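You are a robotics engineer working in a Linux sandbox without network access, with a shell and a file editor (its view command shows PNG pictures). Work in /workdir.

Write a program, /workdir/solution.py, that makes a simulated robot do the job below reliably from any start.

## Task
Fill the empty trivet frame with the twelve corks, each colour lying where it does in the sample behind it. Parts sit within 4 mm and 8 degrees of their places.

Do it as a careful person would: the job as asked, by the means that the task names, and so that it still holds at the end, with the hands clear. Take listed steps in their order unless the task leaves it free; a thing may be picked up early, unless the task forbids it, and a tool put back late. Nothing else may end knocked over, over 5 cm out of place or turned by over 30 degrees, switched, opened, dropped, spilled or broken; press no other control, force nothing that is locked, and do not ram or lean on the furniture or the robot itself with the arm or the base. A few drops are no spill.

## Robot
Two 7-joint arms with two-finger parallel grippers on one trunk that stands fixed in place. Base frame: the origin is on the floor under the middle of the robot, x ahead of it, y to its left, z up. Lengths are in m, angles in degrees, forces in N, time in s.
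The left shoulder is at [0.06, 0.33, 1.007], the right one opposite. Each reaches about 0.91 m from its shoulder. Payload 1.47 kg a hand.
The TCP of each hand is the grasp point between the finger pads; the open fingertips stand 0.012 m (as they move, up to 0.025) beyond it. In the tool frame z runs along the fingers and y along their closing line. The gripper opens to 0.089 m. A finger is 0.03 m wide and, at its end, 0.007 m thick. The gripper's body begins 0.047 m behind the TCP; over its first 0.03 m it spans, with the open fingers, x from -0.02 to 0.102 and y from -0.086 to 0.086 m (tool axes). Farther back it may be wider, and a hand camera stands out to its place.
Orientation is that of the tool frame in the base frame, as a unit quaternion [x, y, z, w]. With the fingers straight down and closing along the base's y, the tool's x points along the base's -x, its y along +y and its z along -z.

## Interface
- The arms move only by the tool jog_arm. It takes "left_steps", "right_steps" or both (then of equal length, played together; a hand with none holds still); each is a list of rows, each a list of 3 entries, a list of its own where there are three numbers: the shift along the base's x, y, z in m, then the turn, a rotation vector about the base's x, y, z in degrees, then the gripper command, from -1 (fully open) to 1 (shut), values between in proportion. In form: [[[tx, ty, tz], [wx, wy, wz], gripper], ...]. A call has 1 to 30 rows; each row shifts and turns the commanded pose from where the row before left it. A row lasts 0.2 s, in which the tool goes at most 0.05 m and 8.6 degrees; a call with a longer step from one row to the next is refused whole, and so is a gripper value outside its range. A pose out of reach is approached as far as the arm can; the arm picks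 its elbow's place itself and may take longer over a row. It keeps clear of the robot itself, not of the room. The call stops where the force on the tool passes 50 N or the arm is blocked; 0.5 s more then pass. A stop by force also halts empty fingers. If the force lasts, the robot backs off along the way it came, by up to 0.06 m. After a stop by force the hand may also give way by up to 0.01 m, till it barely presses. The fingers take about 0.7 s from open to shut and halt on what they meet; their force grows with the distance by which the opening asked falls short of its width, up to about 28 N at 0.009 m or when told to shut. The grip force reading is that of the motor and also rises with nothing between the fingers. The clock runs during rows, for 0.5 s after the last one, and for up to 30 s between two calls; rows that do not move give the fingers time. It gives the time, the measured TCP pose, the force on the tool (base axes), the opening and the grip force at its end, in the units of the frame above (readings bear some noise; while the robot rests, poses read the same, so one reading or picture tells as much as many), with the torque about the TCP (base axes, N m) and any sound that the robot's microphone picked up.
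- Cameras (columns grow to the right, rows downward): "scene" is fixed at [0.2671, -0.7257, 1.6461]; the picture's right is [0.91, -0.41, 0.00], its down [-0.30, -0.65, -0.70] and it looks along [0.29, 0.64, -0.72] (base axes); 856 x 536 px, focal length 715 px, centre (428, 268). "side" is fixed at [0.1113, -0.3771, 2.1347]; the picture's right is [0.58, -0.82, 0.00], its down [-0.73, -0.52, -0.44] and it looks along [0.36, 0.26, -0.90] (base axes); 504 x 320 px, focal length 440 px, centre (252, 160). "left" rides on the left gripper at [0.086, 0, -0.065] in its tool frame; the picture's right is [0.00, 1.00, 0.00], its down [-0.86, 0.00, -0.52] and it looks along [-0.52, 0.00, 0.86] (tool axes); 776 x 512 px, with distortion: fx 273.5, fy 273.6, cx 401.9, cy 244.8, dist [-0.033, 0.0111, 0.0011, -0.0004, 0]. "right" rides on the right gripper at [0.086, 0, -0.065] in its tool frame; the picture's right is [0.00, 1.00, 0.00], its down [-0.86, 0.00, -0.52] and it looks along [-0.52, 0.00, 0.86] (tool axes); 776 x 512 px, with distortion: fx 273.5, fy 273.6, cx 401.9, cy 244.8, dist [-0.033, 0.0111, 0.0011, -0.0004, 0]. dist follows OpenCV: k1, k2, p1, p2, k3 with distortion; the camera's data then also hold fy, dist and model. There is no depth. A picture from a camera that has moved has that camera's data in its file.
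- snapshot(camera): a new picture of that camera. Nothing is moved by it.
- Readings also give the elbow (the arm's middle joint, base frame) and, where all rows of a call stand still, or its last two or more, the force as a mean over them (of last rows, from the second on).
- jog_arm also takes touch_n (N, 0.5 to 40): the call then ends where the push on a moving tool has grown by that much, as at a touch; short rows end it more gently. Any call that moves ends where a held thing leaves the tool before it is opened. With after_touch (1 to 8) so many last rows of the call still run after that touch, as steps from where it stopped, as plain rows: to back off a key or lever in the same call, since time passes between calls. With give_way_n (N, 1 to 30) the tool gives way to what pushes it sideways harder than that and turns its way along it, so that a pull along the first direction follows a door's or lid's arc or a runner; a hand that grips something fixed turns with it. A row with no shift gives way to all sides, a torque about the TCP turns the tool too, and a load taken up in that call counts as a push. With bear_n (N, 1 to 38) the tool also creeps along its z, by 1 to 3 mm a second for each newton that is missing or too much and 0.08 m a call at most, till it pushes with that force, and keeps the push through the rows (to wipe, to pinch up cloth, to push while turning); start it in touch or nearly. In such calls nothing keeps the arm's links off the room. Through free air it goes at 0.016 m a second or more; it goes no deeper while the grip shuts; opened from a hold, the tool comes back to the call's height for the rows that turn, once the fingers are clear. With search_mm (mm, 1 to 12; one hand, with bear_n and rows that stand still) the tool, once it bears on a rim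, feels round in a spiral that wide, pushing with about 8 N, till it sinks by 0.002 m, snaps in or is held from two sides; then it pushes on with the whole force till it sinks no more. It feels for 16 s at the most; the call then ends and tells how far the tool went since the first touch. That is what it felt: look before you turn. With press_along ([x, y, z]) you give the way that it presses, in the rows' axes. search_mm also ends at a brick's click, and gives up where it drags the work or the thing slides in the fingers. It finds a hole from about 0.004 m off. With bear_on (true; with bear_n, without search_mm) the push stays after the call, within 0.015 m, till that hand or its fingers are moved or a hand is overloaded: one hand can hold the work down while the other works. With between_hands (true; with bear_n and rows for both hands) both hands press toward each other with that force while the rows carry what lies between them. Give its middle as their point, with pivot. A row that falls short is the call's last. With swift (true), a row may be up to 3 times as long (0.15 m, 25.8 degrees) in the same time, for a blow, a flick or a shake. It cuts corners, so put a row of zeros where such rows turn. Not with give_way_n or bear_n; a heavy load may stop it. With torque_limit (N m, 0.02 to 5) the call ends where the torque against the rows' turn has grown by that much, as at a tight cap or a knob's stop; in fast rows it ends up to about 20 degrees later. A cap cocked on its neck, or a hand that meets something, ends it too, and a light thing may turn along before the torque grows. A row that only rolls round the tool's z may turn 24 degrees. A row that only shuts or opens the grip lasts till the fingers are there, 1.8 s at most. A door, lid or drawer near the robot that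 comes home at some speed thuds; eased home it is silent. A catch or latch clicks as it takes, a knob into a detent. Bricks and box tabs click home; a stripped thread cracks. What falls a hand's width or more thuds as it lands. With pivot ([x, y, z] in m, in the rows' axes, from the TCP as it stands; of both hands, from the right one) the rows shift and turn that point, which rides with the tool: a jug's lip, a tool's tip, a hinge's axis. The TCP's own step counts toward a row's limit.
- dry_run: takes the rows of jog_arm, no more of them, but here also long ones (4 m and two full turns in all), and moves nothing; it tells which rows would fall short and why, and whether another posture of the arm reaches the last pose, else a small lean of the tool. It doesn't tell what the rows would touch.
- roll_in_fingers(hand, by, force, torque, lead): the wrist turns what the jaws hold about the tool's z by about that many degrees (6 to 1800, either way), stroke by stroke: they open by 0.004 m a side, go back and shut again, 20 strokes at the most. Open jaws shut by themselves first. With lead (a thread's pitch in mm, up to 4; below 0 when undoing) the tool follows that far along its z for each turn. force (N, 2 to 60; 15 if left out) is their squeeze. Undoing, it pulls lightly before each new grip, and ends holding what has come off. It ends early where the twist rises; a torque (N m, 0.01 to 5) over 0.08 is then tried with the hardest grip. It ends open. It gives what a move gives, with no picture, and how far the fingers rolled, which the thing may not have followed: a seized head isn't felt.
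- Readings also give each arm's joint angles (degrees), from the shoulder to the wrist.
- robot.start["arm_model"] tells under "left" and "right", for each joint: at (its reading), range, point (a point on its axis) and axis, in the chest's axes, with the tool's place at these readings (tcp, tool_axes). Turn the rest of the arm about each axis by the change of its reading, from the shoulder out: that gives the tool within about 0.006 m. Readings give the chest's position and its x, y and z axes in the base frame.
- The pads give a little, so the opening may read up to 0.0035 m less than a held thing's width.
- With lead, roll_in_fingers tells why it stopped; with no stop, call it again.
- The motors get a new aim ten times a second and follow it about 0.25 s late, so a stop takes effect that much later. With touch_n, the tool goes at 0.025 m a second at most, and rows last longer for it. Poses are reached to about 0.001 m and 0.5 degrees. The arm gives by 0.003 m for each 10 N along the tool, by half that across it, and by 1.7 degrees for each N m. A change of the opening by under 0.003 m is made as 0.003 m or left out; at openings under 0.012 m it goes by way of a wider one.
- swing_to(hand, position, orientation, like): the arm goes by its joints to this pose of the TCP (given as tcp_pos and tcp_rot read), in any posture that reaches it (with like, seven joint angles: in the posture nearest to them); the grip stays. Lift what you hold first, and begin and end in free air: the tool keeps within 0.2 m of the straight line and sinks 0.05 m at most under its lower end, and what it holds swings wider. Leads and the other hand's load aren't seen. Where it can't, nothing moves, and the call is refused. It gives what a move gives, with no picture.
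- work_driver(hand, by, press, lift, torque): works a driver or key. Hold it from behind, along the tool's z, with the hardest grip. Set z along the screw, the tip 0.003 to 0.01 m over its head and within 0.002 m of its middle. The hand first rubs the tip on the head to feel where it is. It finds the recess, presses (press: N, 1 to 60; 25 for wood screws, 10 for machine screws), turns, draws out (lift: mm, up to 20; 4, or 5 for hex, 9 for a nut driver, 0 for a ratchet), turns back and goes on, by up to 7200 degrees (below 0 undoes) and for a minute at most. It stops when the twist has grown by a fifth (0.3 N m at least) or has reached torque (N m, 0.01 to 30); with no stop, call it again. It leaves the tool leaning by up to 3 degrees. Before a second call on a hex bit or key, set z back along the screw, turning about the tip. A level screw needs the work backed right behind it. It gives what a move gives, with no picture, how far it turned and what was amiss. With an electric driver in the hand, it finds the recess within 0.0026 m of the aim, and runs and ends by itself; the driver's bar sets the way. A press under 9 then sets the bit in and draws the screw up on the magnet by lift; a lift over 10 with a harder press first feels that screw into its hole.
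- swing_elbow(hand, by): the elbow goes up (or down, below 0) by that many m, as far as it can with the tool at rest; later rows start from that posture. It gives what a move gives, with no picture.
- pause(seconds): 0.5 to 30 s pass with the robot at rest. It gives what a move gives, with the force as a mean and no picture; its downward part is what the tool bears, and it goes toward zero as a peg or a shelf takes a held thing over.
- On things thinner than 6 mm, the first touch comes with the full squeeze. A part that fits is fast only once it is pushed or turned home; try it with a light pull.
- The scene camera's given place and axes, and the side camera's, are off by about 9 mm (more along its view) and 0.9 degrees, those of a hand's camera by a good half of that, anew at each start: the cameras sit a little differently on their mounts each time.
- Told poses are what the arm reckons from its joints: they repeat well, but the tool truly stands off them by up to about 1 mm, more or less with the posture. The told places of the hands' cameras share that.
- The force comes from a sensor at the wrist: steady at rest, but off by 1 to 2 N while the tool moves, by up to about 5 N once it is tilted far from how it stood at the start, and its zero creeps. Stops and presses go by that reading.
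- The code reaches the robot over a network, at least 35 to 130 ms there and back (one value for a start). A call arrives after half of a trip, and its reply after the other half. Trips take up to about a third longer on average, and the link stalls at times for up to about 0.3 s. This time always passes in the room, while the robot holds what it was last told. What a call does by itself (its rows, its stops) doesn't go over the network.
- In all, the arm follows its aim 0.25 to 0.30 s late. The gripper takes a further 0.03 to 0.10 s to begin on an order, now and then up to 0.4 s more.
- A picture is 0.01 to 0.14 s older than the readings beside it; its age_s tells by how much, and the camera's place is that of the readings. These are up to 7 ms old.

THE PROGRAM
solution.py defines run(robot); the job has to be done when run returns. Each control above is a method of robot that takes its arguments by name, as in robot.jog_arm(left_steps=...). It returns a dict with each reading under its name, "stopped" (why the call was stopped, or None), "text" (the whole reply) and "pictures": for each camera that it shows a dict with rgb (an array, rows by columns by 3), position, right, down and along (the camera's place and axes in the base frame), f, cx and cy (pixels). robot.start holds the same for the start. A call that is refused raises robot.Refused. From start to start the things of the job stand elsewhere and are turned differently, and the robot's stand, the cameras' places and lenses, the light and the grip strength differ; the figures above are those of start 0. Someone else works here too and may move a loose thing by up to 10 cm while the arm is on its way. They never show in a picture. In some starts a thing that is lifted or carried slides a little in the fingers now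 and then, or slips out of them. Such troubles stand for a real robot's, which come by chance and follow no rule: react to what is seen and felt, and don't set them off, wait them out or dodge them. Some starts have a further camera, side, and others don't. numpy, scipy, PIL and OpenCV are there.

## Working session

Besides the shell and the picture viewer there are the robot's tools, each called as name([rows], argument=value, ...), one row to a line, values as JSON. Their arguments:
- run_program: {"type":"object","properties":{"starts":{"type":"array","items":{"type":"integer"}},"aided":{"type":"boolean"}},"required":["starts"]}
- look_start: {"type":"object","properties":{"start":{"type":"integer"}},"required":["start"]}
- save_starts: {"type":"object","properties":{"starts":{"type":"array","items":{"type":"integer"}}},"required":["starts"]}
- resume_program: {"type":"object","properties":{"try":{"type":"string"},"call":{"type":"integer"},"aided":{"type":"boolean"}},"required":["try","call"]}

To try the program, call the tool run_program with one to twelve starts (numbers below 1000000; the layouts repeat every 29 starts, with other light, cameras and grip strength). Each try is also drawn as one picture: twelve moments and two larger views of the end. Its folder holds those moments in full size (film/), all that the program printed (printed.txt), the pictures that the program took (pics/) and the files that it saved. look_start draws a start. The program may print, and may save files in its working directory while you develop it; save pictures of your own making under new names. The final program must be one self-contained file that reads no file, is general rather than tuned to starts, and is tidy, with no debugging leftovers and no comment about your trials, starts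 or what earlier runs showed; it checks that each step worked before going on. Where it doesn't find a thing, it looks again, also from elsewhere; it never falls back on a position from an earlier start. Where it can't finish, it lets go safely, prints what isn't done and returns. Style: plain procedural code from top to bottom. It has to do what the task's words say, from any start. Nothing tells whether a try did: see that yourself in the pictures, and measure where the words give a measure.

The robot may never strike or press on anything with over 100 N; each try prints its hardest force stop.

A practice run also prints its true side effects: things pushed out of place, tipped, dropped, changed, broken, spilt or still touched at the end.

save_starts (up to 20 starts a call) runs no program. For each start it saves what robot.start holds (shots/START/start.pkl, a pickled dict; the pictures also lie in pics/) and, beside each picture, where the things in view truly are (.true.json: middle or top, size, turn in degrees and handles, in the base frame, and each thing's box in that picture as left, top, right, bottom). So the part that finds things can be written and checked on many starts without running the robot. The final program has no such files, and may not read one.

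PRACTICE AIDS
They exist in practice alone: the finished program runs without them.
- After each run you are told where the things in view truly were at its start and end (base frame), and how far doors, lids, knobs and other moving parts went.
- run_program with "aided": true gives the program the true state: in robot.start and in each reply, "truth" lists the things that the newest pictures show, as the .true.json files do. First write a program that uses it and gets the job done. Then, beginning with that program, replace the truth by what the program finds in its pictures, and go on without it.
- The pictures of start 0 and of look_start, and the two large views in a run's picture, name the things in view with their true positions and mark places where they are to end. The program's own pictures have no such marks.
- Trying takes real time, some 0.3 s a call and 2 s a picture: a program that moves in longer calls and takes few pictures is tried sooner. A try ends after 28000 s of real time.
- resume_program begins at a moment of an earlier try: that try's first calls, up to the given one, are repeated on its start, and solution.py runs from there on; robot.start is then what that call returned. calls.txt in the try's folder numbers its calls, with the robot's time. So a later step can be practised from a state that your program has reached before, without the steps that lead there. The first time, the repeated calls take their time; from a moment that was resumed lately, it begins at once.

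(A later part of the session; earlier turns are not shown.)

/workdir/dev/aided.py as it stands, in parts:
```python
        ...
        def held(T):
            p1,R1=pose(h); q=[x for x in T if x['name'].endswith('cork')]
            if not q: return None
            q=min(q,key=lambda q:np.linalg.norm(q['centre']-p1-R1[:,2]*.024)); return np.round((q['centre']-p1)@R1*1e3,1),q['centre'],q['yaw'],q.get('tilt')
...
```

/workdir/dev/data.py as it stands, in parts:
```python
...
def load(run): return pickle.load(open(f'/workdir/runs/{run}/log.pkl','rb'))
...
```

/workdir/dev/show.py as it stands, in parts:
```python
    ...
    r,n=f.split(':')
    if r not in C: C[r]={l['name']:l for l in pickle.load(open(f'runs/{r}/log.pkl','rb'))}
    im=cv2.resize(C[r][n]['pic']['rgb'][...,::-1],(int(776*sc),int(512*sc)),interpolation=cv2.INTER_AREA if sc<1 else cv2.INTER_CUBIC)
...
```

run_program(starts=[0], aided=true)

```text
start 0: the program ran to its end; ended at 240 s after 166 calls; force stops 0; side effects: none; picture: runs/006_start0/film.png
truly, at the start (base frame, m): trivet frame middle [0.697, -0.055, 0.771], turned -88.0 degrees; wine-stained cork middle [0.607, -0.307, 0.776], turned -91.0 degrees; pale cork middle [0.609, 0.252, 0.776], turned -94.0 degrees; dark cork middle [0.691, -0.309, 0.776], turned -91.0 degrees; dark cork middle [0.601, 0.128, 0.776], turned -94.0 degrees; pale cork middle [0.685, 0.123, 0.776], turned -94.0 degrees; wine-stained cork middle [0.692, 0.247, 0.776], turned -94.0 degrees; pale cork middle [0.606, -0.369, 0.776], turned -91.0 degrees; dark cork middle [0.609, -0.245, 0.776], turned -91.0 degrees; wine-stained cork middle [0.605, 0.19, 0.776], turned -94.0 degrees; wine-stained cork middle [0.689, -0.371, 0.776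], turned -91.0 degrees; dark cork middle [0.689, 0.185, 0.776], turned -94.0 degrees; pale cork middle [0.692, -0.247, 0.776], turned -91.0 degrees; cork tray middle [0.647, 0.188, 0.766], turned -94.0 degrees
truly, at the end (base frame, m): trivet frame middle [0.697, -0.055, 0.771], turned -88.0 degrees; wine-stained cork middle [0.736, -0.053, 0.782], turned -178.0 degrees; pale cork middle [0.72, 0.01, 0.782], turned -88.0 degrees; dark cork middle [0.724, -0.093, 0.782], turned -88.0 degrees; dark cork middle [0.721, -0.016, 0.782], turned -88.0 degrees; pale cork middle [0.681, -0.004, 0.782], turned 2.0 degrees; wine-stained cork middle [0.71, -0.054, 0.782], turned 2.0 degrees; pale cork middle [0.725, -0.119, 0.782], turned -88.0 degrees; dark cork middle [0.671, -0.069, 0.782], turned -88.0 degrees; wine-stained cork middle [0.655, -0.005, 0.782], turned 2.0 degrees; wine-stained cork middle [0.687, -0.107, 0.782], turned -178.0 degrees; dark cork middle [0.67, -0.044, 0.782], turned -88.0 degrees; pale cork middle [0.66, -0.109, 0.782], turned -178.0 degrees; cork tray middle [0.649, -0.308, 0.766], turned -91.0 degrees; cork tray middle [0.647, 0.188, 0.766], turned -94.0 degrees; dip dish middle [0.82, -0.41, 0.78], turned -90.0 degrees
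truly, parts that move: middle table drawer slides from 0 (shut) to 330 (open) mm: 0 at the start, 0 to 0 on the way, 0 at the end
```

```bash
cd /workdir; head -42 runs/006_start0/log.txt | cut -c1-230; grep -E "RESULT|down to|held|TEXT|park" runs/006_start0/log.txt | cut -c1-200 | tail -42
```

```text
1 park left [0.42, 0.4001, 0.98] [-9.4, -20.5, -1.4, 135.2, -0.6, 65.1, -100.3] 2.0 None
2 park right [0.4199, -0.3998, 0.98] [-7.5, -20.3, -3.0, 135.1, -1.2, 65.4, -99.8] 7.3 None
3 move right [ 0.607 -0.307  0.834] err [ 0.  -0.2  0. ] [-0.  -0.2  0.4] gap 0.064 0.1 F [-0.4, 0.1, 0.5] J [  0  24   3 109  -2  48 -86] t 10.1  
4 cork 0 wine-stained cork [0.607, -0.307, 0.776] -91.0 now [0.607, -0.307, 0.776] -91.0 lean 0 0 e 0.001
5 move right [ 0.607 -0.307  0.8  ] err [0.2 0.4 0.2] [-0.  -0.2 -0.1] gap 0.064 0.0 F [-0.4, 0.3, 0.4] J [  0  27   3 110  -2  43 -85] t 12.3  
6 move right [ 0.607 -0.307  0.8  ] err [-0.7 -0.6  0.5] [ 0.1  0.1 -0.1] gap 0.048 27.7 F [-0.2, 0.3, 0.2] J [  0  27   3 110  -2  43 -85] t 13.7  
7 move right [ 0.607 -0.307  0.844] err [ 0.3  0.5 -1. ] [ 0.2  0.2 -0.1] gap 0.048 27.9 F [-0.5, 0.2, 0.0] J [ -1  23   3 108  -2  49 -85] t 14.9  
8 held (array([-0.6, -0.2, 23.5]), [0.607, -0.307, 0.82], -91.0, 90)
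9 move right [ 0.728 -0.054  0.845] err [ 1.2 -1.2  0.1] [-0.2  0.1  0.2] gap 0.048 27.6 F [-0.3, -0.7, 0.1] J [ 34  46 -14  78   3  38  21] t 17.9  
10 slot 0 lean 20 0 frame [0.697, -0.055, 0.771] -88.0 held (array([-0.1, -0.9, 23.6]), [0.737, -0.054, 0.823], -178.0, 90)
11 move right [ 0.728 -0.054  0.821] err [-1.2  0.9 -0.2] [-0.2  0.1  0.2] gap 0.048 28.3 F [-0.5, -0.1, -0.2] J [ 34  48 -14  79   3  36  22] t 20.0  
12 move right [ 0.728 -0.054  0.809] err [-0.1  0.3  0.8] [ 0.1  0.1 -0.4] gap 0.048 28.2 F [0.2, 1.6, 0.5] J [ 34  49 -14  79   4  34  22] t 22.6  
12 down to 4.3 planned 3.5
13 move right [ 0.728 -0.054  0.809] err [ 0.8 -0.7 -0.8] [0.1 0.  0.1] gap 0.054 0.0 F [-0.7, -0.2, 0.3] J [ 34  49 -14  79   4  34  22] t 23.6  
14 move right [ 0.728 -0.054  0.85 ] err [-0.5  0.   0.6] [ 0.1  0.1 -0.1] gap 0.054 0.1 F [-0.8, 0.0, 0.0] J [ 34  45 -14  78   3  39  22] t 25.0  
15 RESULT 0 [ 0.   0.6 -1. ] -178.0 90
16 move right [ 0.667 -0.054  0.95 ] err [ 0.6 -0.1  0.5] [-0.1 -0.1 -0.1] gap 0.054 0.0 F [-0.8, 0.3, 0.7] J [ 40  27 -16  90  -1  45  25] t 26.6  
17 park right [0.4198, -0.4003, 0.9799] [-9.3, -20.6, -1.6, 135.4, -0.6, 64.9, -100.5] 29.8 None
18 move left [0.692 0.247 0.836] err [0.3 0.1 0.8] [-0.2  0.   0.1] gap 0.064 0.1 F [0.0, -0.1, 0.2] J [  3  40   6  81  -5  58 -84] t 33.4  
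19 cork 1 wine-stained cork [0.692, 0.247, 0.776] -94.0 now [0.692, 0.247, 0.776] -94.0 lean 0 0 e 0.002
20 move left [0.692 0.247 0.8  ] err [ 0.2  0.1 -1. ] [-0.2  0.   0.1] gap 0.064 0.1 F [0.1, -0.2, 0.2] J [  3  43   6  83  -5  54 -84] t 35.6  
21 move left [0.692 0.247 0.8  ] err [-0.4  0.3  0.7] [-0.2  0.  -0.3] gap 0.048 27.4 F [0.1, -0.2, 0.2] J [  3  43   6  83  -5  54 -84] t 37.0  
22 move left [0.692 0.247 0.846] err [-0.2  0.   0. ] [0.2 0.2 0.2] gap 0.048 27.9 F [0.1, -0.2, 0.1] J [  3  40   6  81  -5  60 -84] t 38.1  
23 held (array([ 0.1, -0.3, 24.5]), [0.692, 0.247, 0.821], -94.0, 90)
24 move left [ 0.702 -0.055  0.846] err [ 0.5 -0.5 -0.8] [ 0.2  0.2 -0.3] gap 0.048 27.6 F [0.2, -0.1, 0.2] J [ 43  54 -16  63   1  48  36] t 41.5  
25 slot 1 lean 20 0 frame [0.697, -0.055, 0.771] -88.0 held (array([ 0.9,  0. , 23.9]), [0.711, -0.055, 0.823], 2.0, 90)
26 move left [ 0.702 -0.055  0.822] err [ 0.1  0.  -0.3] [0.3 0.1 0.3] gap 0.048 27.8 F [0.1, -0.2, 0.3] J [ 43  56 -16  64   1  45  38] t 43.4  
27 move left [ 0.702 -0.055  0.809] err [0.4 0.  0. ] [-0.4 -0.2  0.3] gap 0.048 28.2 F [0.2, -0.1, 0.4] J [ 43  57 -15  65   1  43  38] t 46.0  
27 down to 2.6 planned 2.6
28 move left [ 0.702 -0.055  0.809] err [0.  0.1 0. ] [0. 0. 0.] gap 0.054 0.0 F [0.1, -0.2, 0.1] J [ 43  57 -15  65   1  43  38] t 47.0  
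29 move left [ 0.702 -0.055  0.851] err [-1.   0.9  0.1] [ 0.2  0.1 -0.2] gap 0.054 0.0 F [-0.2, -0.2, 0.1] J [ 43  53 -15  64   0  48  37] t 48.4  
30 RESULT 1 [ 0.   0.5 -1. ] 2.0 90
31 move left [0.601 0.128 0.836] err [ 0.2 -0.5  0.3] [-0.1  0.4  0.1] gap 0.064 0.0 F [-0.1, -0.2, 0.4] J [ 15  29   7 100  -4  52 -71] t 52.0  
32 cork 2 dark cork [0.601, 0.128, 0.776] -94.0 now [0.601, 0.128, 0.776] -94.0 lean 0 0 e 0.003
33 move left [0.601 0.128 0.802] err [ 0.2  0.6 -0.6] [ 0.2 -0.3  0.2] gap 0.064 0.0 F [0.0, -0.2, 0.2] J [ 15  32   6 102  -5  46 -70] t 54.3  
34 move left [0.601 0.128 0.802] err [ 0.3 -0.3  0.7] [-0.2  0.  -0.1] gap 0.048 28.1 F [0.1, 0.0, 0.4] J [ 15  32   7 102  -5  47 -71] t 55.6  
35 move left [0.601 0.128 0.846] err [-0.3  0.  -0.5] [-0.2  0.  -0.1] gap 0.048 28.1 F [0.2, -0.3, 0.0] J [ 14  28   7 100  -4  52 -71] t 56.9  
36 held (array([-0.1, -0.3, 26. ]), [0.601, 0.128, 0.82], -94.0, 90)
37 move left [ 0.721 -0.007  0.847] err [-0.5 -0.5  0.7] [0.2 0.1 0. ] gap 0.048 28.4 F [0.1, -0.3, -0.1] J [ 17  62  13  45   5  66 -67] t 59.2  
38 slot 2 lean 18 0 frame [0.697, -0.055, 0.771] -88.0 held (array([ 0.3, -0.9, 26.4]), [0.722, -0.016, 0.823], -88.0, 90)
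39 move left [ 0.721 -0.007  0.823] err [0.5 1.  0. ] [0.3 0.  0.1] gap 0.048 28.0 F [0.1, -0.3, 0.1] J [ 17  64  13  47   5  63 -68] t 61.2  
40 move left [ 0.721 -0.007  0.808] err [0.2 0.1 8.3] [-0.2  0.3  0.1] gap 0.048 27.8 F [-0.3, -0.2, 0.5] J [ 17  64  14  47   5  62 -68] t 63.6 stopped in row 9 (left hand): the force on the tool changed by as much as was asked; 
38 slot 2 lean 18 0 frame [0.697, -0.055, 0.771] -88.0 held (array([ 0.3, -0.9, 26.4]), [0.722, -0.016, 0.823], -88.0, 90)
40 down to 9.4 planned 1.2
43 RESULT 2 [-0.6  0.1 -1. ] -88.0 90
49 held (array([-1.3,  0.3, 26.5]), [0.609, 0.254, 0.821], -93.0, 90)
51 slot 3 lean 12 0 frame [0.697, -0.055, 0.771] -88.0 held (array([-1.5, -0. , 27.3]), [0.72, 0.011, 0.821], -87.0, 90)
53 down to 9.6 planned 0.0
56 RESULT 3 [-0.7 -0.9 -1. ] -88.0 90
62 held (array([-0.9, -0.1, 23.6]), [0.685, 0.124, 0.82], -93.0, 90)
64 slot 4 lean 20 0 frame [0.697, -0.055, 0.771] -88.0 held (array([-0.3,  0.4, 23.4]), [0.682, -0.004, 0.823], 2.0, 90)
66 down to 3.7 planned 3.5
69 RESULT 4 [-1.2 -0.5 -1. ] 2.0 90
75 held (array([-1.2,  0.3, 25.1]), [0.604, 0.191, 0.819], -94.0, 89)
77 slot 5 lean 20 0 frame [0.697, -0.055, 0.771] -88.0 held (array([-0.2,  0.1, 24.7]), [0.656, -0.005, 0.823], 1.0, 90)
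79 down to 2.5 planned 2.6
82 RESULT 5 [-1.2 -0.6 -1. ] 2.0 90
84 park left [0.4193, 0.3997, 0.9796] [-9.0, -20.5, -1.8, 135.3, -0.7, 65.2, -100.3] 125.7 None
90 held (array([-0. , -0.5, 25.6]), [0.69, -0.309, 0.821], -91.0, 90)
92 slot 6 lean 0 0 frame [0.697, -0.055, 0.771] -88.0 held (array([ 0.1, -0.1, 25.9]), [0.725, -0.093, 0.823], -89.0, 90)
94 down to -0.2 planned 0.0
97 RESULT 6 [-0.3  0.1 -1. ] -88.0 90
103 held (array([-0.1, -0.7, 25.5]), [0.605, -0.369, 0.822], -91.0, 90)
105 slot 7 lean 0 0 frame [0.697, -0.055, 0.771] -88.0 held (array([-0.7, -0.6, 27.3]), [0.725, -0.12, 0.823], -89.0, 90)
107 down to 0.1 planned 0.0
110 RESULT 7 [-0.3  0.1 -1. ] -88.0 90
116 held (array([-1.2, -0.1, 22.6]), [0.689, -0.372, 0.822], -91.0, 90)
118 slot 8 lean 20 0 frame [0.697, -0.055, 0.771] -88.0 held (array([-1.8,  0.5, 24.5]), [0.685, -0.108, 0.821], -178.0, 90)
120 down to 4.3 planned 3.5
123 RESULT 8 [ 1.2  0.4 -1. ] -178.0 90
129 held (array([ 1.5,  0.2, 23.9]), [0.692, -0.246, 0.822], -91.0, 89)
131 slot 9 lean 20 0 frame [0.697, -0.055, 0.771] -88.0 held (array([ 0.1,  0.5, 27.1]), [0.66, -0.108, 0.82], -177.0, 91)
133 down to 3.3 planned 2.6
136 RESULT 9 [ 0.2 -0.7 -1. ] -178.0 90
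142 held (array([-0.1,  0.4, 24.3]), [0.609, -0.246, 0.822], -92.0, 90)
144 slot 10 lean 0 0 frame [0.697, -0.055, 0.771] -88.0 held (array([-0.4,  0.2, 25. ]), [0.673, -0.069, 0.824], -89.0, 91)
146 down to 6.6 planned 6.8
149 RESULT 10 [-0.5 -0.1 -1. ] -88.0 90
151 park right [0.4199, -0.4003, 0.9796] [-9.4, -20.2, -1.5, 135.1, -0.6, 65.3, -100.6] 218.6 None
157 held (array([ 0.2, -0.7, 26.3]), [0.69, 0.185, 0.82], -93.0, 90)
159 slot 11 lean 4 0 frame [0.697, -0.055, 0.771] -88.0 held (array([ 0.9, -0.6, 25.7]), [0.671, -0.043, 0.823], -88.0, 90)
161 down to 7.4 planned 7.7
164 RESULT 11 [-0.6 -1.1 -1. ] -88.0 90
166 park left [0.4205, 0.3993, 0.9798] [-9.4, -20.3, -1.2, 135.2, -0.7, 65.1, -100.3] 240.2 None
```

View /workdir/runs/006_start0/film.png

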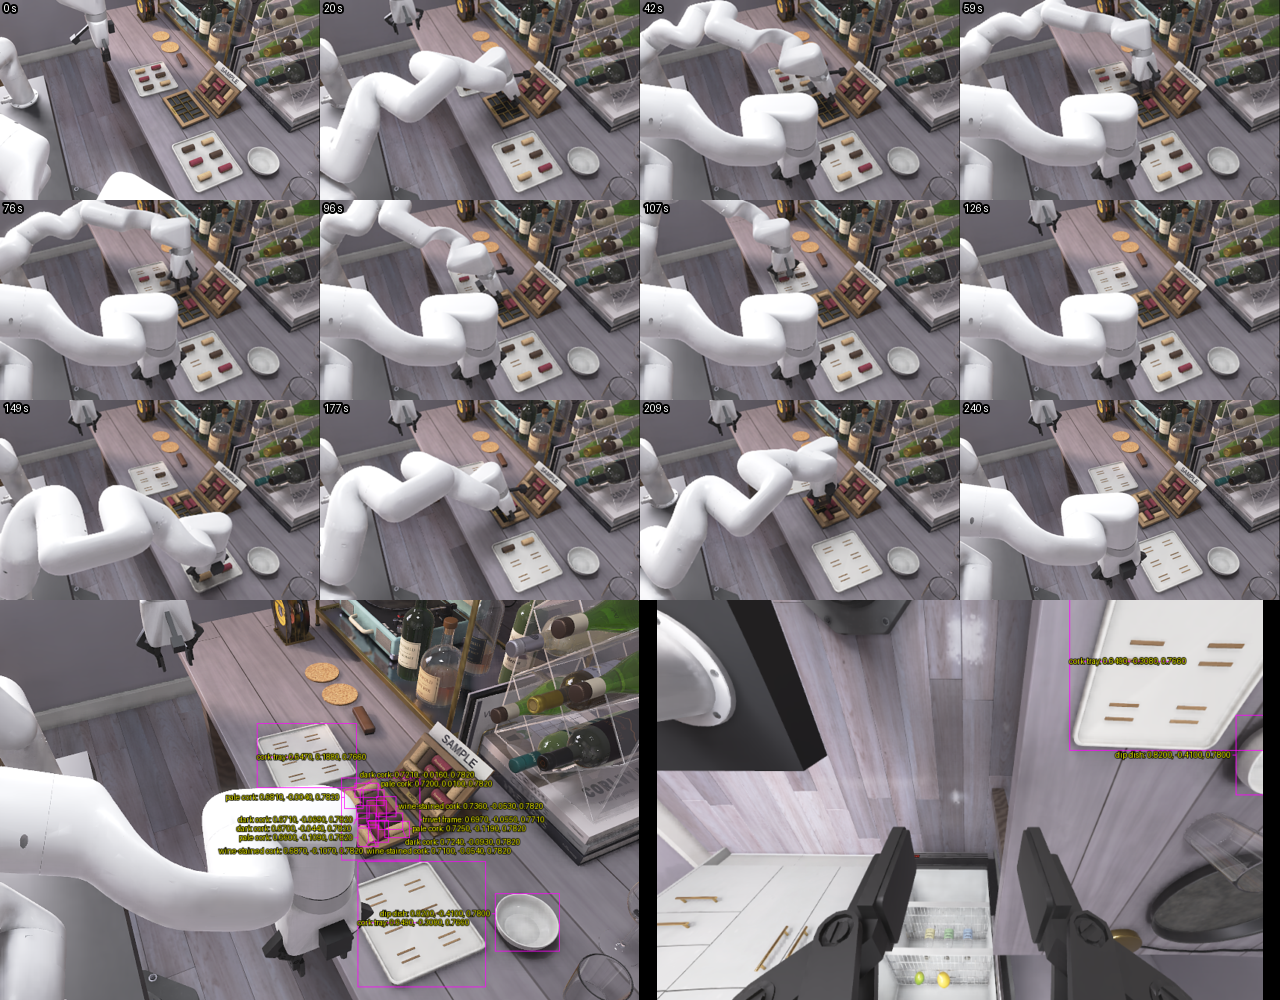

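run_program(starts=[1,2,3,5,8,14,15,17], aided=true)

```text
start 1: the program ran to its end; ended at 237 s after 166 calls; force stops 0; side effects: none; picture: runs/007_start1/film.png
truly, at the start (base frame, m): trivet frame middle [0.657, -0.115, 0.771], turned -92.0 degrees; wine-stained cork middle [0.558, -0.35, 0.776], turned -89.0 degrees; pale cork middle [0.535, 0.177, 0.776], turned -89.0 degrees; dark cork middle [0.642, -0.349, 0.776], turned -89.0 degrees; dark cork middle [0.536, 0.053, 0.776], turned -89.0 degrees; pale cork middle [0.62, 0.054, 0.776], turned -89.0 degrees; wine-stained cork middle [0.619, 0.178, 0.776], turned -89.0 degrees; pale cork middle [0.559, -0.412, 0.776], turned -89.0 degrees; dark cork middle [0.557, -0.288, 0.776], turned -89.0 degrees; wine-stained cork middle [0.535, 0.115, 0.776], turned -89.0 degrees; wine-stained cork middle [0.643, -0.411, 0.776], turned -89.0 degrees; dark cork middle [0.619, 0.116, 0.776], turned -89.0 degrees; pale cork middle [0.641, -0.287, 0.776], turned -89.0 degrees; cork tray middle [0.6, -0.35, 0.766], turned -89.0 degrees; cork tray middle [0.577, 0.115, 0.766], turned -89.0 degrees; dip dish middle [0.77, -0.46, 0.78], turned -90.0 degrees
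truly, at the end (base frame, m): trivet frame middle [0.657, -0.115, 0.771], turned -92.0 degrees; wine-stained cork middle [0.696, -0.116, 0.782], turned 177.0 degrees; pale cork middle [0.685, -0.05, 0.782], turned -92.0 degrees; dark cork middle [0.682, -0.154, 0.782], turned -92.0 degrees; dark cork middle [0.684, -0.076, 0.782], turned -92.0 degrees; pale cork middle [0.645, -0.063, 0.782], turned -2.0 degrees; wine-stained cork middle [0.669, -0.115, 0.782], turned -2.0 degrees; pale cork middle [0.681, -0.181, 0.782], turned -92.0 degrees; dark cork middle [0.631, -0.127, 0.782], turned -92.0 degrees; wine-stained cork middle [0.619, -0.062, 0.782], turned -2.0 degrees; wine-stained cork middle [0.642, -0.166, 0.782], turned 178.0 degrees; dark cork middle [0.631, -0.101, 0.782], turned -91.0 degrees; pale cork middle [0.616, -0.165, 0.782], turned 178.0 degrees; cork tray middle [0.6, -0.35, 0.766], turned -89.0 degrees; cork tray middle [0.577, 0.115, 0.766], turned -89.0 degrees; dip dish middle [0.77, -0.46, 0.78], turned -90.0 degrees
truly, parts that move: left table drawer slides from 0 (shut) to 330 (open) mm: 0 at the start, 0 to 0 on the way, 0 at the end; middle table drawer slides from 0 (shut) to 330 (open) mm: 0 at the start, 0 to 0 on the way, 0 at the end

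start 2: the program ran to its end; ended at 252 s after 166 calls; force stops 0; side effects: none; picture: runs/007_start2/film.png
truly, at the start (base frame, m): trivet frame middle [0.69, 0.03, 0.771], turned -90.0 degrees; wine-stained cork middle [0.601, -0.221, 0.776], turned -89.0 degrees; pale cork middle [0.579, 0.345, 0.776], turned -89.0 degrees; dark cork middle [0.685, -0.219, 0.776], turned -89.0 degrees; dark cork middle [0.581, 0.221, 0.776], turned -89.0 degrees; pale cork middle [0.665, 0.222, 0.776], turned -89.0 degrees; wine-stained cork middle [0.663, 0.346, 0.776], turned -89.0 degrees; pale cork middle [0.602, -0.283, 0.776], turned -89.0 degrees; dark cork middle [0.6, -0.159, 0.776], turned -89.0 degrees; wine-stained cork middle [0.58, 0.283, 0.776], turned -89.0 degrees; wine-stained cork middle [0.686, -0.281, 0.776], turned -89.0 degrees; dark cork middle [0.664, 0.284, 0.776], turned -89.0 degrees; pale cork middle [0.684, -0.157, 0.776], turned -89.0 degrees
truly, at the end (base frame, m): trivet frame middle [0.69, 0.03, 0.771], turned -90.0 degrees; wine-stained cork middle [0.729, 0.03, 0.782], turned 180.0 degrees; pale cork middle [0.716, 0.094, 0.782], turned -90.0 degrees; dark cork middle [0.716, -0.01, 0.782], turned -90.0 degrees; dark cork middle [0.716, 0.069, 0.782], turned -90.0 degrees; pale cork middle [0.676, 0.082, 0.782], turned 0.0 degrees; wine-stained cork middle [0.702, 0.03, 0.782], turned 0.0 degrees; pale cork middle [0.716, -0.035, 0.782], turned -90.0 degrees; dark cork middle [0.664, 0.016, 0.782], turned -90.0 degrees; wine-stained cork middle [0.651, 0.082, 0.782], turned 0.0 degrees; wine-stained cork middle [0.678, -0.022, 0.782], turned -180.0 degrees; dark cork middle [0.664, 0.042, 0.782],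 turned -90.0 degrees; pale cork middle [0.652, -0.022, 0.782], turned -180.0 degrees; cork tray middle [0.622, 0.283, 0.766], turned -89.0 degrees; cork tray middle [0.643, -0.22, 0.766], turned -89.0 degrees
truly, parts that move: middle table drawer slides from 0 (shut) to 330 (open) mm: 0 at the start, 0 to 0 on the way, 0 at the end

start 3: the program ran to its end; ended at 246 s after 166 calls; force stops 0; side effects: none; picture: runs/007_start3/film.png
truly, at the start (base frame, m): trivet frame middle [0.657, -0.033, 0.771], turned -84.0 degrees; wine-stained cork middle [0.551, -0.253, 0.776], turned -92.0 degrees; pale cork middle [0.527, 0.261, 0.776], turned -90.0 degrees; dark cork middle [0.635, -0.256, 0.776], turned -92.0 degrees; dark cork middle [0.528, 0.137, 0.776], turned -90.0 degrees; pale cork middle [0.612, 0.137, 0.776], turned -90.0 degrees; wine-stained cork middle [0.611, 0.261, 0.776], turned -90.0 degrees; pale cork middle [0.549, -0.315, 0.776], turned -92.0 degrees; dark cork middle [0.554, -0.191, 0.776], turned -92.0 degrees; wine-stained cork middle [0.528, 0.199, 0.776], turned -90.0 degrees; wine-stained cork middle [0.633, -0.318, 0.776], turned -92.0 degrees; dark cork middle [0.612, 0.199, 0.776], turned -90.0 degrees; pale cork middle [0.638, -0.194, 0.776], turned -92.0 degrees; cork tray middle [0.57, 0.199, 0.766], turned -90.0 degrees; cork tray middle [0.593, -0.254, 0.766], turned -92.0 degrees
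truly, at the end (base frame, m): trivet frame middle [0.657, -0.033, 0.771], turned -84.0 degrees; wine-stained cork middle [0.695, -0.029, 0.782], turned -174.0 degrees; pale cork middle [0.676, 0.034, 0.782], turned -84.0 degrees; dark cork middle [0.687, -0.068, 0.782], turned -84.0 degrees; dark cork middle [0.678, 0.009, 0.782], turned -84.0 degrees; pale cork middle [0.638, 0.017, 0.782], turned 6.0 degrees; wine-stained cork middle [0.669, -0.032, 0.782], turned 6.0 degrees; pale cork middle [0.69, -0.095, 0.782], turned -84.0 degrees; dark cork middle [0.632, -0.049, 0.786], turned -84.0 degrees; wine-stained cork middle [0.612, 0.015, 0.782], turned 6.0 degrees; wine-stained cork middle [0.65, -0.086, 0.782], turned -174.0 degrees; dark cork middle [0.63, -0.022, 0.782], turned -84.0 degrees; pale cork middle [0.623, -0.089, 0.782], turned -174.0 degrees; cork tray middle [0.593, -0.254, 0.766], turned -92.0 degrees; cork tray middle [0.57, 0.199, 0.766], turned -90.0 degrees; dip dish middle [0.77, -0.36, 0.78], turned -90.0 degrees

start 5: the program ran to its end; ended at 247 s after 166 calls; force stops 0; side effects: none; picture: runs/007_start5/film.png
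truly, at the start (base frame, m): trivet frame middle [0.69, -0.12, 0.771], turned -90.0 degrees; wine-stained cork middle [0.608, -0.377, 0.776], turned -92.0 degrees; pale cork middle [0.602, 0.187, 0.776], turned -96.0 degrees; dark cork middle [0.692, -0.38, 0.776], turned -92.0 degrees; dark cork middle [0.588, 0.064, 0.776], turned -96.0 degrees; pale cork middle [0.672, 0.054, 0.776], turned -96.0 degrees; wine-stained cork middle [0.686, 0.178, 0.776], turned -96.0 degrees; pale cork middle [0.606, -0.439, 0.776], turned -92.0 degrees; dark cork middle [0.611, -0.315, 0.776], turned -92.0 degrees; wine-stained cork middle [0.595, 0.125, 0.776], turned -96.0 degrees; wine-stained cork middle [0.69, -0.442, 0.776], turned -92.0 degrees; dark cork middle [0.679, 0.116, 0.776], turned -96.0 degrees; pale cork middle [0.695, -0.318, 0.776], turned -92.0 degrees; cork tray middle [0.65, -0.379, 0.766], turned -92.0 degrees
truly, at the end (base frame, m): trivet frame middle [0.69, -0.12, 0.771], turned -90.0 degrees; wine-stained cork middle [0.729, -0.12, 0.782], turned 180.0 degrees; pale cork middle [0.716, -0.056, 0.782], turned -90.0 degrees; dark cork middle [0.716, -0.158, 0.782], turned -90.0 degrees; dark cork middle [0.716, -0.082, 0.782], turned -90.0 degrees; pale cork middle [0.676, -0.069, 0.782], turned 0.0 degrees; wine-stained cork middle [0.704, -0.12, 0.782], turned 0.0 degrees; pale cork middle [0.716, -0.185, 0.782], turned -90.0 degrees; dark cork middle [0.664, -0.133, 0.782], turned -90.0 degrees; wine-stained cork middle [0.651, -0.068, 0.782], turned 0.0 degrees; wine-stained cork middle [0.676, -0.172, 0.782], turned 180.0 degrees; dark cork middle [0.664, -0.107, 0.782], turned -90.0 degrees; pale cork middle [0.651, -0.172, 0.782], turned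 179.0 degrees; cork tray middle [0.65, -0.378, 0.766], turned -92.0 degrees; cork tray middle [0.637, 0.121, 0.766], turned -96.0 degrees
truly, parts that move: middle table drawer slides from 0 (shut) to 330 (open) mm: 0 at the start, 0 to 0 on the way, 0 at the end

start 8: the program ran to its end; ended at 237 s after 166 calls; force stops 0; side effects: none; picture: runs/007_start8/film.png
truly, at the start (base frame, m): trivet frame middle [0.74, 0.03, 0.771], turned -90.0 degrees; wine-stained cork middle [0.646, -0.21, 0.776], turned -91.0 degrees; pale cork middle [0.67, 0.33, 0.776], turned -89.0 degrees; dark cork middle [0.73, -0.212, 0.776], turned -91.0 degrees; dark cork middle [0.673, 0.206, 0.776], turned -89.0 degrees; pale cork middle [0.757, 0.208, 0.776], turned -89.0 degrees; wine-stained cork middle [0.754, 0.332, 0.776], turned -89.0 degrees; pale cork middle [0.645, -0.272, 0.776], turned -91.0 degrees; dark cork middle [0.647, -0.148, 0.776], turned -91.0 degrees; wine-stained cork middle [0.672, 0.268, 0.776], turned -89.0 degrees; wine-stained cork middle [0.729, -0.274, 0.776], turned -91.0 degrees; dark cork middle [0.756, 0.27, 0.776], turned -89.0 degrees; pale cork middle [0.731, -0.15, 0.776], turned -91.0 degrees; cork tray middle [0.714, 0.269, 0.766], turned -89.0 degrees
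truly, at the end (base frame, m): trivet frame middle [0.74, 0.03, 0.771], turned -90.0 degrees; wine-stained cork middle [0.779, 0.03, 0.782], turned -180.0 degrees; pale cork middle [0.766, 0.095, 0.782], turned -90.0 degrees; dark cork middle [0.766, -0.009, 0.782], turned -90.0 degrees; dark cork middle [0.766, 0.068, 0.782], turned -90.0 degrees; pale cork middle [0.728, 0.082, 0.782], turned 0.0 degrees; wine-stained cork middle [0.753, 0.03, 0.782], turned 0.0 degrees; pale cork middle [0.766, -0.034, 0.787], turned -88.0 degrees; dark cork middle [0.714, 0.016, 0.782], turned -90.0 degrees; wine-stained cork middle [0.702, 0.081, 0.782], turned 0.0 degrees; wine-stained cork middle [0.727, -0.022, 0.782], turned 180.0 degrees; dark cork middle [0.714, 0.042, 0.782], turned -90.0 degrees; pale cork middle [0.701, -0.022, 0.782], turned -180.0 degrees; cork tray middle [0.714, 0.269, 0.766], turned -89.0 degrees; cork tray middle [0.688, -0.211, 0.766], turned -91.0 degrees
truly, parts that move: middle table drawer slides from 0 (shut) to 330 (open) mm: 0 at the start, 0 to 0 on the way, 0 at the end

start 14: the program ran to its end; ended at 241 s after 166 calls; force stops 0; side effects: none; picture: runs/007_start14/film.png
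truly, at the start (base frame, m): trivet frame middle [0.743, -0.011, 0.771], turned -94.0 degrees; wine-stained cork middle [0.646, -0.248, 0.776], turned -87.0 degrees; pale cork middle [0.662, 0.3, 0.776], turned -94.0 degrees; dark cork middle [0.73, -0.243, 0.776], turned -87.0 degrees; dark cork middle [0.653, 0.176, 0.776], turned -94.0 degrees; pale cork middle [0.737, 0.17, 0.776], turned -94.0 degrees; wine-stained cork middle [0.746, 0.294, 0.776], turned -94.0 degrees; pale cork middle [0.649, -0.31, 0.776], turned -87.0 degrees; dark cork middle [0.642, -0.186, 0.776], turned -87.0 degrees; wine-stained cork middle [0.658, 0.238, 0.776], turned -94.0 degrees; wine-stained cork middle [0.733, -0.305, 0.776], turned -87.0 degrees; dark cork middle [0.742, 0.232, 0.776], turned -94.0 degrees; pale cork middle [0.726, -0.181, 0.776], turned -87.0 degrees
truly, at the end (base frame, m): trivet frame middle [0.743, -0.011, 0.771], turned -94.0 degrees; wine-stained cork middle [0.782, -0.014, 0.782], turned 176.0 degrees; pale cork middle [0.773, 0.052, 0.787], turned -94.0 degrees; dark cork middle [0.767, -0.052, 0.787], turned -89.0 degrees; dark cork middle [0.771, 0.026, 0.787], turned -94.0 degrees; pale cork middle [0.733, 0.041, 0.782], turned -3.0 degrees; wine-stained cork middle [0.756, -0.012, 0.782], turned -3.0 degrees; pale cork middle [0.766, -0.077, 0.787], turned -89.0 degrees; dark cork middle [0.716, -0.023, 0.782], turned -93.0 degrees; wine-stained cork middle [0.707, 0.043, 0.782], turned -4.0 degrees; wine-stained cork middle [0.726, -0.062, 0.782], turned 176.0 degrees; dark cork middle [0.718, 0.003, 0.782], turned -94.0 degrees; pale cork middle [0.7, -0.06, 0.782], turned 176.0 degrees; cork tray middle [0.688, -0.246, 0.766], turned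 -87.0 degrees; cork tray middle [0.7, 0.235, 0.766], turned -94.0 degrees
truly, parts that move: middle table drawer slides from 0 (shut) to 330 (open) mm: 0 at the start, 0 to 0 on the way, 0 at the end

start 15: the program ran to its end; ended at 236 s after 166 calls; force stops 0; side effects: none; picture: runs/007_start15/film.png
truly, at the start (base frame, m): trivet frame middle [0.644, -0.08, 0.771], turned -100.0 degrees; wine-stained cork middle [0.546, -0.322, 0.776], turned -88.0 degrees; pale cork middle [0.535, 0.214, 0.776], turned -84.0 degrees; dark cork middle [0.63, -0.319, 0.776], turned -88.0 degrees; dark cork middle [0.549, 0.09, 0.776], turned -84.0 degrees; pale cork middle [0.632, 0.1, 0.776], turned -84.0 degrees; wine-stained cork middle [0.619, 0.223, 0.776], turned -84.0 degrees; pale cork middle [0.549, -0.384, 0.776], turned -88.0 degrees; dark cork middle [0.544, -0.26, 0.776], turned -88.0 degrees; wine-stained cork middle [0.542, 0.152, 0.776], turned -84.0 degrees; wine-stained cork middle [0.633, -0.381, 0.776], turned -88.0 degrees; dark cork middle [0.625, 0.161, 0.776], turned -84.0 degrees; pale cork middle [0.628, -0.257, 0.776], turned -88.0 degrees; cork tray middle [0.588, -0.321, 0.766], turned -88.0 degrees; cork tray middle [0.584, 0.157, 0.766], turned -84.0 degrees
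truly, at the end (base frame, m): trivet frame middle [0.644, -0.08, 0.771], turned -100.0 degrees; wine-stained cork middle [0.682, -0.087, 0.782], turned 170.0 degrees; pale cork middle [0.681, -0.021, 0.782], turned -101.0 degrees; dark cork middle [0.663, -0.123, 0.782], turned -100.0 degrees; dark cork middle [0.676, -0.047, 0.782], turned -100.0 degrees; pale cork middle [0.641, -0.027, 0.782], turned -10.0 degrees; wine-stained cork middle [0.657, -0.082, 0.782], turned -10.0 degrees; pale cork middle [0.658, -0.149, 0.782], turned -101.0 degrees; dark cork middle [0.616, -0.088, 0.782], turned -99.0 degrees; wine-stained cork middle [0.615, -0.022, 0.782], turned -10.0 degrees; wine-stained cork middle [0.622, -0.129, 0.782], turned 170.0 degrees; dark cork middle [0.621, -0.063, 0.782], turned -100.0 degrees; pale cork middle [0.596, -0.124, 0.782], turned 169.0 degrees; cork tray middle [0.588, -0.321, 0.766], turned -88.0 degrees; cork tray middle [0.584, 0.157, 0.766], turned -84.0 degrees; dip dish middle [0.77, -0.41, 0.78], turned -90.0 degrees
truly, parts that move: middle table drawer slides from 0 (shut) to 330 (open) mm: 0 at the start, 0 to 0 on the way, 0 at the end

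start 17: the program ran to its end; ended at 235 s after 166 calls; force stops 0; side effects: none; picture: runs/007_start17/film.png
truly, at the start (base frame, m): trivet frame middle [0.537, -0.093, 0.771], turned -88.0 degrees; wine-stained cork middle [0.43, -0.314, 0.776], turned -95.0 degrees; pale cork middle [0.44, 0.243, 0.776], turned -88.0 degrees; dark cork middle [0.514, -0.321, 0.776], turned -95.0 degrees; dark cork middle [0.444, 0.119, 0.776], turned -88.0 degrees; pale cork middle [0.528, 0.122, 0.776], turned -88.0 degrees; wine-stained cork middle [0.524, 0.246, 0.776], turned -88.0 degrees; pale cork middle [0.425, -0.375, 0.776], turned -95.0 degrees; dark cork middle [0.436, -0.252, 0.776], turned -95.0 degrees; wine-stained cork middle [0.442, 0.181, 0.776], turned -88.0 degrees; wine-stained cork middle [0.508, -0.383, 0.776], turned -95.0 degrees; dark cork middle [0.526, 0.184, 0.776], turned -88.0 degrees; pale cork middle [0.52, -0.259, 0.776], turned -95.0 degrees; cork tray middle [0.472, -0.317, 0.766], turned -95.0 degrees; cork tray middle [0.484, 0.182, 0.766], turned -88.0 degrees; screw cap middle [0.812, -0.23, 1.126], turned 90.0 degrees
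truly, at the end (base frame, m): trivet frame middle [0.537, -0.093, 0.771], turned -88.0 degrees; wine-stained cork middle [0.576, -0.092, 0.782], turned -178.0 degrees; pale cork middle [0.561, -0.027, 0.782], turned -88.0 degrees; dark cork middle [0.565, -0.131, 0.782], turned -88.0 degrees; dark cork middle [0.562, -0.053, 0.782], turned -88.0 degrees; pale cork middle [0.522, -0.041, 0.786], turned 6.0 degrees; wine-stained cork middle [0.55, -0.093, 0.782], turned 2.0 degrees; pale cork middle [0.565, -0.157, 0.782], turned -89.0 degrees; dark cork middle [0.512, -0.107, 0.782], turned -88.0 degrees; wine-stained cork middle [0.496, -0.042, 0.782], turned 2.0 degrees; wine-stained cork middle [0.525, -0.145, 0.782], turned -179.0 degrees; dark cork middle [0.511, -0.08, 0.782], turned -88.0 degrees; pale cork middle [0.499, -0.145, 0.782], turned -178.0 degrees; cork tray middle [0.472, -0.317, 0.766], turned -95.0 degrees; cork tray middle [0.484, 0.182, 0.766], turned -88.0 degrees; dip dish middle [0.67, -0.41, 0.78], turned -90.0 degrees
truly, parts that move: middle table drawer slides from 0 (shut) to 330 (open) mm: 0 at the start, 0 to 0 on the way, 0 at the end
```

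```bash
cd /workdir; cat > dev/sum1.py <<'E'
import sys,re
for r in sys.argv[1:]:
    L=open(f'runs/{r}/log.txt').read().splitlines(); out=[]
    for i,l in enumerate(L):
        if ' slot ' in l: lean=re.search(r'lean (\S+ \S+)',l).group(1); held=re.search(r'array\(\[(.*?)\]',l).group(1)
        if ' held (' in l and ' slot ' not in l: h0=re.search(r'array\(\[(.*?)\]',l).group(1)
        if 'down to' in l: d=l.split()[3],l.split()[5]
        if 'RESULT' in l:
            z=re.search(r'\[(.*?)\]',l).group(1).split()
            a=[float(x) for x in h0.split(',')];b=[float(x) for x in held.split(',')]
            slid=max(abs(x-y) for x,y in zip(a,b))
            if float(z[2])>0 or float(d[0])-float(d[1])>2 or slid>2.5: out.append(f"{l.split()[2]}: lean {lean} held {a}->{b} down {d} res {z} {l.split()[-2:]}")
        if 'TEXT' in l or 'LOST' in l: out.append(l[:300])
    print(r); print('\n'.join('   '+o for o in out))
E
python dev/sum1.py $(cd runs; ls -d 007*)
```

```text
007_start1
   5: lean 20 0 held [-0.4, 0.2, 25.5]->[-1.9, 1.1, 25.2] down ('7.6', '2.6') res ['-0.8', '-0.3', '-1.'] ['-2.0', '90']
007_start14
   2: lean 2 14 held [0.1, 0.4, 25.0]->[-0.8, 0.6, 25.5] down ('5.1', '5.5') res ['-0.7', '-0.1', '4.'] ['-94.0', '104']
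   3: lean 2 12 held [-0.4, 0.0, 26.9]->[-0.8, 0.7, 29.6] down ('7.8', '3.4') res ['-0.5', '-0.', '4.'] ['-94.0', '104']
   6: lean 18 -4 held [0.3, 0.8, 26.1]->[0.6, 0.6, 27.3] down ('9.8', '3.5') res ['0.8', '-0.3', '4.'] ['-89.0', '104']
   7: lean 18 -2 held [0.4, 0.2, 26.3]->[0.9, -0.3, 26.9] down ('9.4', '1.4') res ['1.6', '0.7', '4.'] ['-89.0', '104']
007_start15
   0: lean 20 0 held [0.2, 0.6, 24.1]->[0.5, -0.6, 23.7] down ('7.2', '3.5') res ['-0.4', '-0.2', '-1.'] ['170.0', '90']
   3: lean 0 1 held [-0.5, -0.2, 27.1]->[0.7, -0.0, 27.7] down ('5.9', '0.0') res ['0.1', '-0.5', '-1.'] ['-101.0', '90']
   7: lean 0 0 held [-0.6, 0.1, 26.8]->[-0.1, -0.4, 25.9] down ('8.2', '0.0') res ['-0.3', '-0.5', '-1.'] ['-101.0', '90']
   9: lean 20 0 held [0.2, 0.6, 24.0]->[0.1, -0.9, 23.8] down ('6.8', '2.6') res ['-0.6', '0.4', '-1.'] ['169.0', '90']
007_start17
   4: lean 20 0 held [0.5, -0.4, 23.3]->[0.4, 0.4, 23.6] down ('7.5', '3.5') res ['-0.2', '0.5', '3.'] ['6.0', '79']
   7: lean 0 0 held [-0.0, 0.8, 26.7]->[-0.2, 0.3, 27.2] down ('9.0', '0.0') res ['-0.3', '0.1', '-1.'] ['-89.0', '90']
007_start2
   0: lean 20 0 held [0.8, -0.1, 23.8]->[-0.3, -1.0, 24.2] down ('6.9', '3.5') res ['0.', '0.', '-1.'] ['180.0', '90']
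   7: lean 6 0 held [-0.0, 0.1, 26.3]->[-0.2, 0.1, 26.6] down ('8.5', '0.0') res ['0.', '0.', '-1.'] ['-90.0', '90']
007_start3
   10: lean 0 0 held [0.2, 0.3, 25.6]->[0.4, -0.0, 25.4] down ('6.9', '6.8') res ['-0.5', '-0.4', '3.'] ['-84.0', '100']
007_start5
   1: lean 22 0 held [0.4, 0.1, 25.2]->[-1.6, 1.1, 25.0] down ('8.3', '3.0') res ['1.', '0.', '-1.'] ['0.0', '90']
   4: lean 20 0 held [-0.0, 0.2, 23.5]->[-1.4, 0.5, 23.6] down ('7.9', '3.5') res ['0.', '0.', '-1.'] ['0.0', '90']
   9: lean 20 0 held [0.1, 0.4, 25.2]->[1.1, 0.9, 25.4] down ('8.9', '2.6') res ['0.', '0.', '-1.'] ['179.0', '90']
007_start8
   2: lean 8 7 held [0.5, -0.6, 25.3]->[0.4, 0.1, 25.6] down ('6.3', '2.9') res ['-1.', '-1.', '3.'] ['-90.0', '102']
   3: lean 0 8 held [-0.9, 0.4, 27.1]->[-1.1, 0.6, 27.2] down ('6.4', '0.6') res ['0.', '0.', '-1.'] ['-90.0', '90']
   7: lean 10 -9 held [0.4, 0.2, 26.2]->[0.6, -0.3, 26.7] down ('6.1', '3.5') res ['0.', '1.', '4.'] ['-88.0', '104']
```

```bash
cd /workdir; cat > dev/sum2.py <<'E'
import sys,re,pickle,numpy as np,glob
np.set_printoptions(precision=1,suppress=True,linewidth=200)
for r in sorted(glob.glob('runs/00[67]_*')):
    D=[]
    for l in open(r+'/log.txt'):
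        if ' held (' in l:
            v=np.array([float(x) for x in re.search(r'array\(\[(.*?)\]',l).group(1).split(',')])
            if ' slot ' in l: D.append(v-a)
            else: a=v
    D=np.array(D); print(r[5:],'dz',D[:,2],'dx',abs(D[:,0]).max())
for r in sorted(glob.glob('runs/00[567]_*')):
    L=pickle.load(open(r+'/log.pkl','rb')); P={}
    for l in L:
        for t in l['truth'] or []:
            if not t['name'].endswith('cork') or '005' in r: P.setdefault(t['name'],[]).append(t['centre'])
    out=[]
    for n,v in P.items():
        u=[]
        for c in v:
            if all(np.linalg.norm(np.subtract(c,x))>.004 for x in u): u.append(c)
        out.append(f'{n.split()[0][:5]}{n.split()[-1][:5]}:{len(u)}')
    print(r[5:],' '.join(o for o in out if not o.endswith(':1')))
E
python dev/sum2.py; cat runs/007_start3/log.txt | sed -n '/slot 10/,/RESULT 10/p' | cut -c1-200; python -c "
import pickle;L=pickle.load(open('runs/007_start3/log.pkl','rb'));print(L[2]['read']['text'][:1500]);print(L[2]['read'].keys())"
```

```text
006_start0 dz [ 0.1 -0.6  0.4  0.8 -0.2 -0.4  0.3  1.8  1.9  3.2  0.7 -0.6] dx 1.4
007_start1 dz [ 0.8  0.   0.4  0.4 -0.6 -0.3  0.5 -1.   0.2  0.4 -0.1  0.3] dx 1.5
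007_start14 dz [-0.6 -1.   0.5  2.7  0.3  0.4  1.2  0.6 -0.2  0.   2.3  0.2] dx 1.9000000000000001
007_start15 dz [-0.4 -0.1  0.9  0.6  0.  -0.7  0.5 -0.9  0.7 -0.2 -0.6  0. ] dx 1.2
007_start17 dz [-0.3  0.2 -0.7  0.4  0.3  0.9  0.2  0.5 -0.2  0.4  0.3 -0.7] dx 0.4
007_start2 dz [ 0.4  0.2  0.3  0.4 -0.3 -0.5 -1.3  0.3  0.8 -0.2 -0.1  0.1] dx 1.1
007_start3 dz [-0.8 -0.4  0.7  0.2  0.3  1.1  0.   2.3  0.8  0.8 -0.2 -0.4] dx 1.0
007_start5 dz [-0.2 -0.2  0.7  0.3  0.1  0.6  0.7  1.   0.3  0.2 -0.6  1.2] dx 2.3000000000000003
007_start8 dz [ 0.1 -0.1  0.3  0.1  0.   0.2 -0.1  0.5 -0.1 -0.4  0.3 -0.1] dx 1.0
005_start0 wine-cork:4 palecork:4 darkcork:4 corktray:2
005_start1 wine-cork:4 palecork:4 darkcork:4 corktray:2
005_start10 wine-cork:4 palecork:4 darkcork:4 corktray:2
005_start12 wine-cork:4 palecork:4 darkcork:4 corktray:2
005_start14 wine-cork:4 palecork:4 darkcork:4 corktray:2
005_start15 wine-cork:4 palecork:4 darkcork:4 corktray:2
005_start16 wine-cork:4 palecork:4 darkcork:4 corktray:2
005_start17 wine-cork:4 palecork:4 darkcork:4 corktray:2
005_start5 wine-cork:4 palecork:4 darkcork:4 corktray:2
005_start8 wine-cork:4 palecork:4 darkcork:4 corktray:2
006_start0 corktray:2 screwcap:2
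007_start1 corktray:2
007_start14 corktray:2
007_start15 corktray:2 screwcap:2
007_start17 corktray:2
007_start2 corktray:2 screwcap:2
007_start3 corktray:2 screwcap:2
007_start5 corktray:2
007_start8 corktray:2 screwcap:2
144 slot 10 lean 0 0 frame [0.657, -0.033, 0.771] -84.0 held (array([ 0.4, -0. , 25.4]), [0.633, -0.047, 0.823], -84.0, 90)
145 move right [ 0.633 -0.049  0.824] err [-0.  -0.6  0.1] [ 0.3  0.  -0.2] gap 0.048 24.3 F [0.2, 0.5, 0.5] J [ 20  41   9  82  -6  57 -66] t 215.0  
146 move right [ 0.633 -0.049  0.815] err [ 0.1 -0.1  0.1] [-0.2 -0.2 -0.1] gap 0.048 25.0 F [0.3, 0.5, 0.4] J [ 20  42   8  82  -7  56 -66] t 217.4 stopped in row 7 (right hand): the force on the too
146 down to 6.9 planned 6.8
147 move right [ 0.633 -0.049  0.815] err [0.2 0.1 0. ] [-0.3  0.3 -0. ] gap 0.054 0.1 F [0.4, 0.6, -0.1] J [ 20  43   8  81  -7  57 -66] t 218.5  
148 move right [ 0.633 -0.049  0.854] err [-0.1 -0.1  0. ] [0.3 0.  0.5] gap 0.054 0.1 F [0.1, 0.2, 0.2] J [ 20  39   9  80  -6  60 -67] t 219.9  
149 RESULT 10 [-0.5 -0.4  3. ] -84.0 100
time: 15.4
left_tcp_pos: [0.42, 0.4, 0.9804]
left_tcp_rot: [0.708, -0.707, 0.001, 0.0]
left_contact_force: [-0.2, -0.1, 0.2]
left_ft_torque: [0.02, -0.02, -0.01]
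left_finger_gap: 0.0888
left_gripper_force: 0.0
left_joint angles: [-9.4, -20.5, -1.4, 135.2, -0.5, 65.1, -100.5]
left_elbow: [0.0071, 0.323, 1.3]
right_tcp_pos: [0.6882, -0.0312, 0.8441]
right_tcp_rot: [0.983, 0.051, 0.175, -0.011]
right_contact_force: [0.0, -0.9, 0.0]
right_ft_torque: [0.11, -0.03, 0.04]
right_finger_gap: 0.048
right_gripper_force: 24.8
right_joint angles: [33.5, 39.4, -8.4, 88.7, -3.5, 33.3, 24.6]
right_elbow: [0.2532, -0.2109, 1.1999]
right joints allow a turn about the tool's z of: [180.0, -230.0]
chest position: [-0.0001, 0.0002, 1.007]
chest axes: [[1.0, 0.0001, 0.0], [-0.0001, 1.0, 0.0001], [0.0, -0.0001, 1.0]]
dict_keys(['stopped', 'text', 'time', 'left_tcp_pos', 'left_tcp_rot', 'left_contact_force', 'left_ft_torque', 'left_finger_gap', 'left_gripper_force', 'left_joint angles', 'left_elbow', 'right_tcp_pos', 'right_tcp_rot', 'right_contact_force', 'right_ft_torque', 'right_finger_gap', 'right_gripper_force', 'right_joint angles', 'right_elbow', "right joints allow a turn about the tool's z of", 'chest position', 'chest axes'])
```

```bash
cd /workdir; cat > dev/sh.py <<'E'
import sys,cv2,numpy as np,pickle
# sh.py out cols scale run:name ...   (pictures by log name or by call number)
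out,cols,sc=sys.argv[1],int(sys.argv[2]),float(sys.argv[3]); ims=[];C={}
import glob
for f in sys.argv[4:]:
    r,n=f.split(':')
    if r not in C: C[r]={l['name']:l for l in pickle.load(open(f'runs/{r}/log.pkl','rb'))}
    k=int(n) if n.isdigit() else C[r][n]['n']
    im=cv2.resize(cv2.imread(glob.glob(f'runs/{r}/pics/{k:03d}_*.png')[0]),(int(776*sc),int(512*sc)),interpolation=cv2.INTER_AREA if sc<1 else cv2.INTER_CUBIC)
    cv2.putText(im,f,(5,20),0,0.6,(0,255,255),2); ims.append(im)
while len(ims)%cols: ims.append(np.zeros_like(ims[0]))
cv2.imwrite(out,np.vstack([np.hstack(ims[i:i+cols]) for i in range(0,len(ims),cols)]))
E
python dev/sh.py dev/a.png 2 1.0 007_start14:cork3 007_start14:lift3 007_start14:hover3 007_start14:done7 007_start17:done4 007_start3:done11
```

```text
Traceback (most recent call last):
  File "/workdir/dev/sh.py", line 9, in <module>
    im=cv2.resize(cv2.imread(glob.glob(f'runs/{r}/pics/{k:03d}_*.png')[0]),(int(776*sc),int(512*sc)),interpolation=cv2.INTER_AREA if sc<1 else cv2.INTER_CUBIC)
                             ~~~~~~~~~~~~~~~~~~~~~~~~~~~~~~~~~~~~~~~~~^^^
IndexError: list index out of range
```

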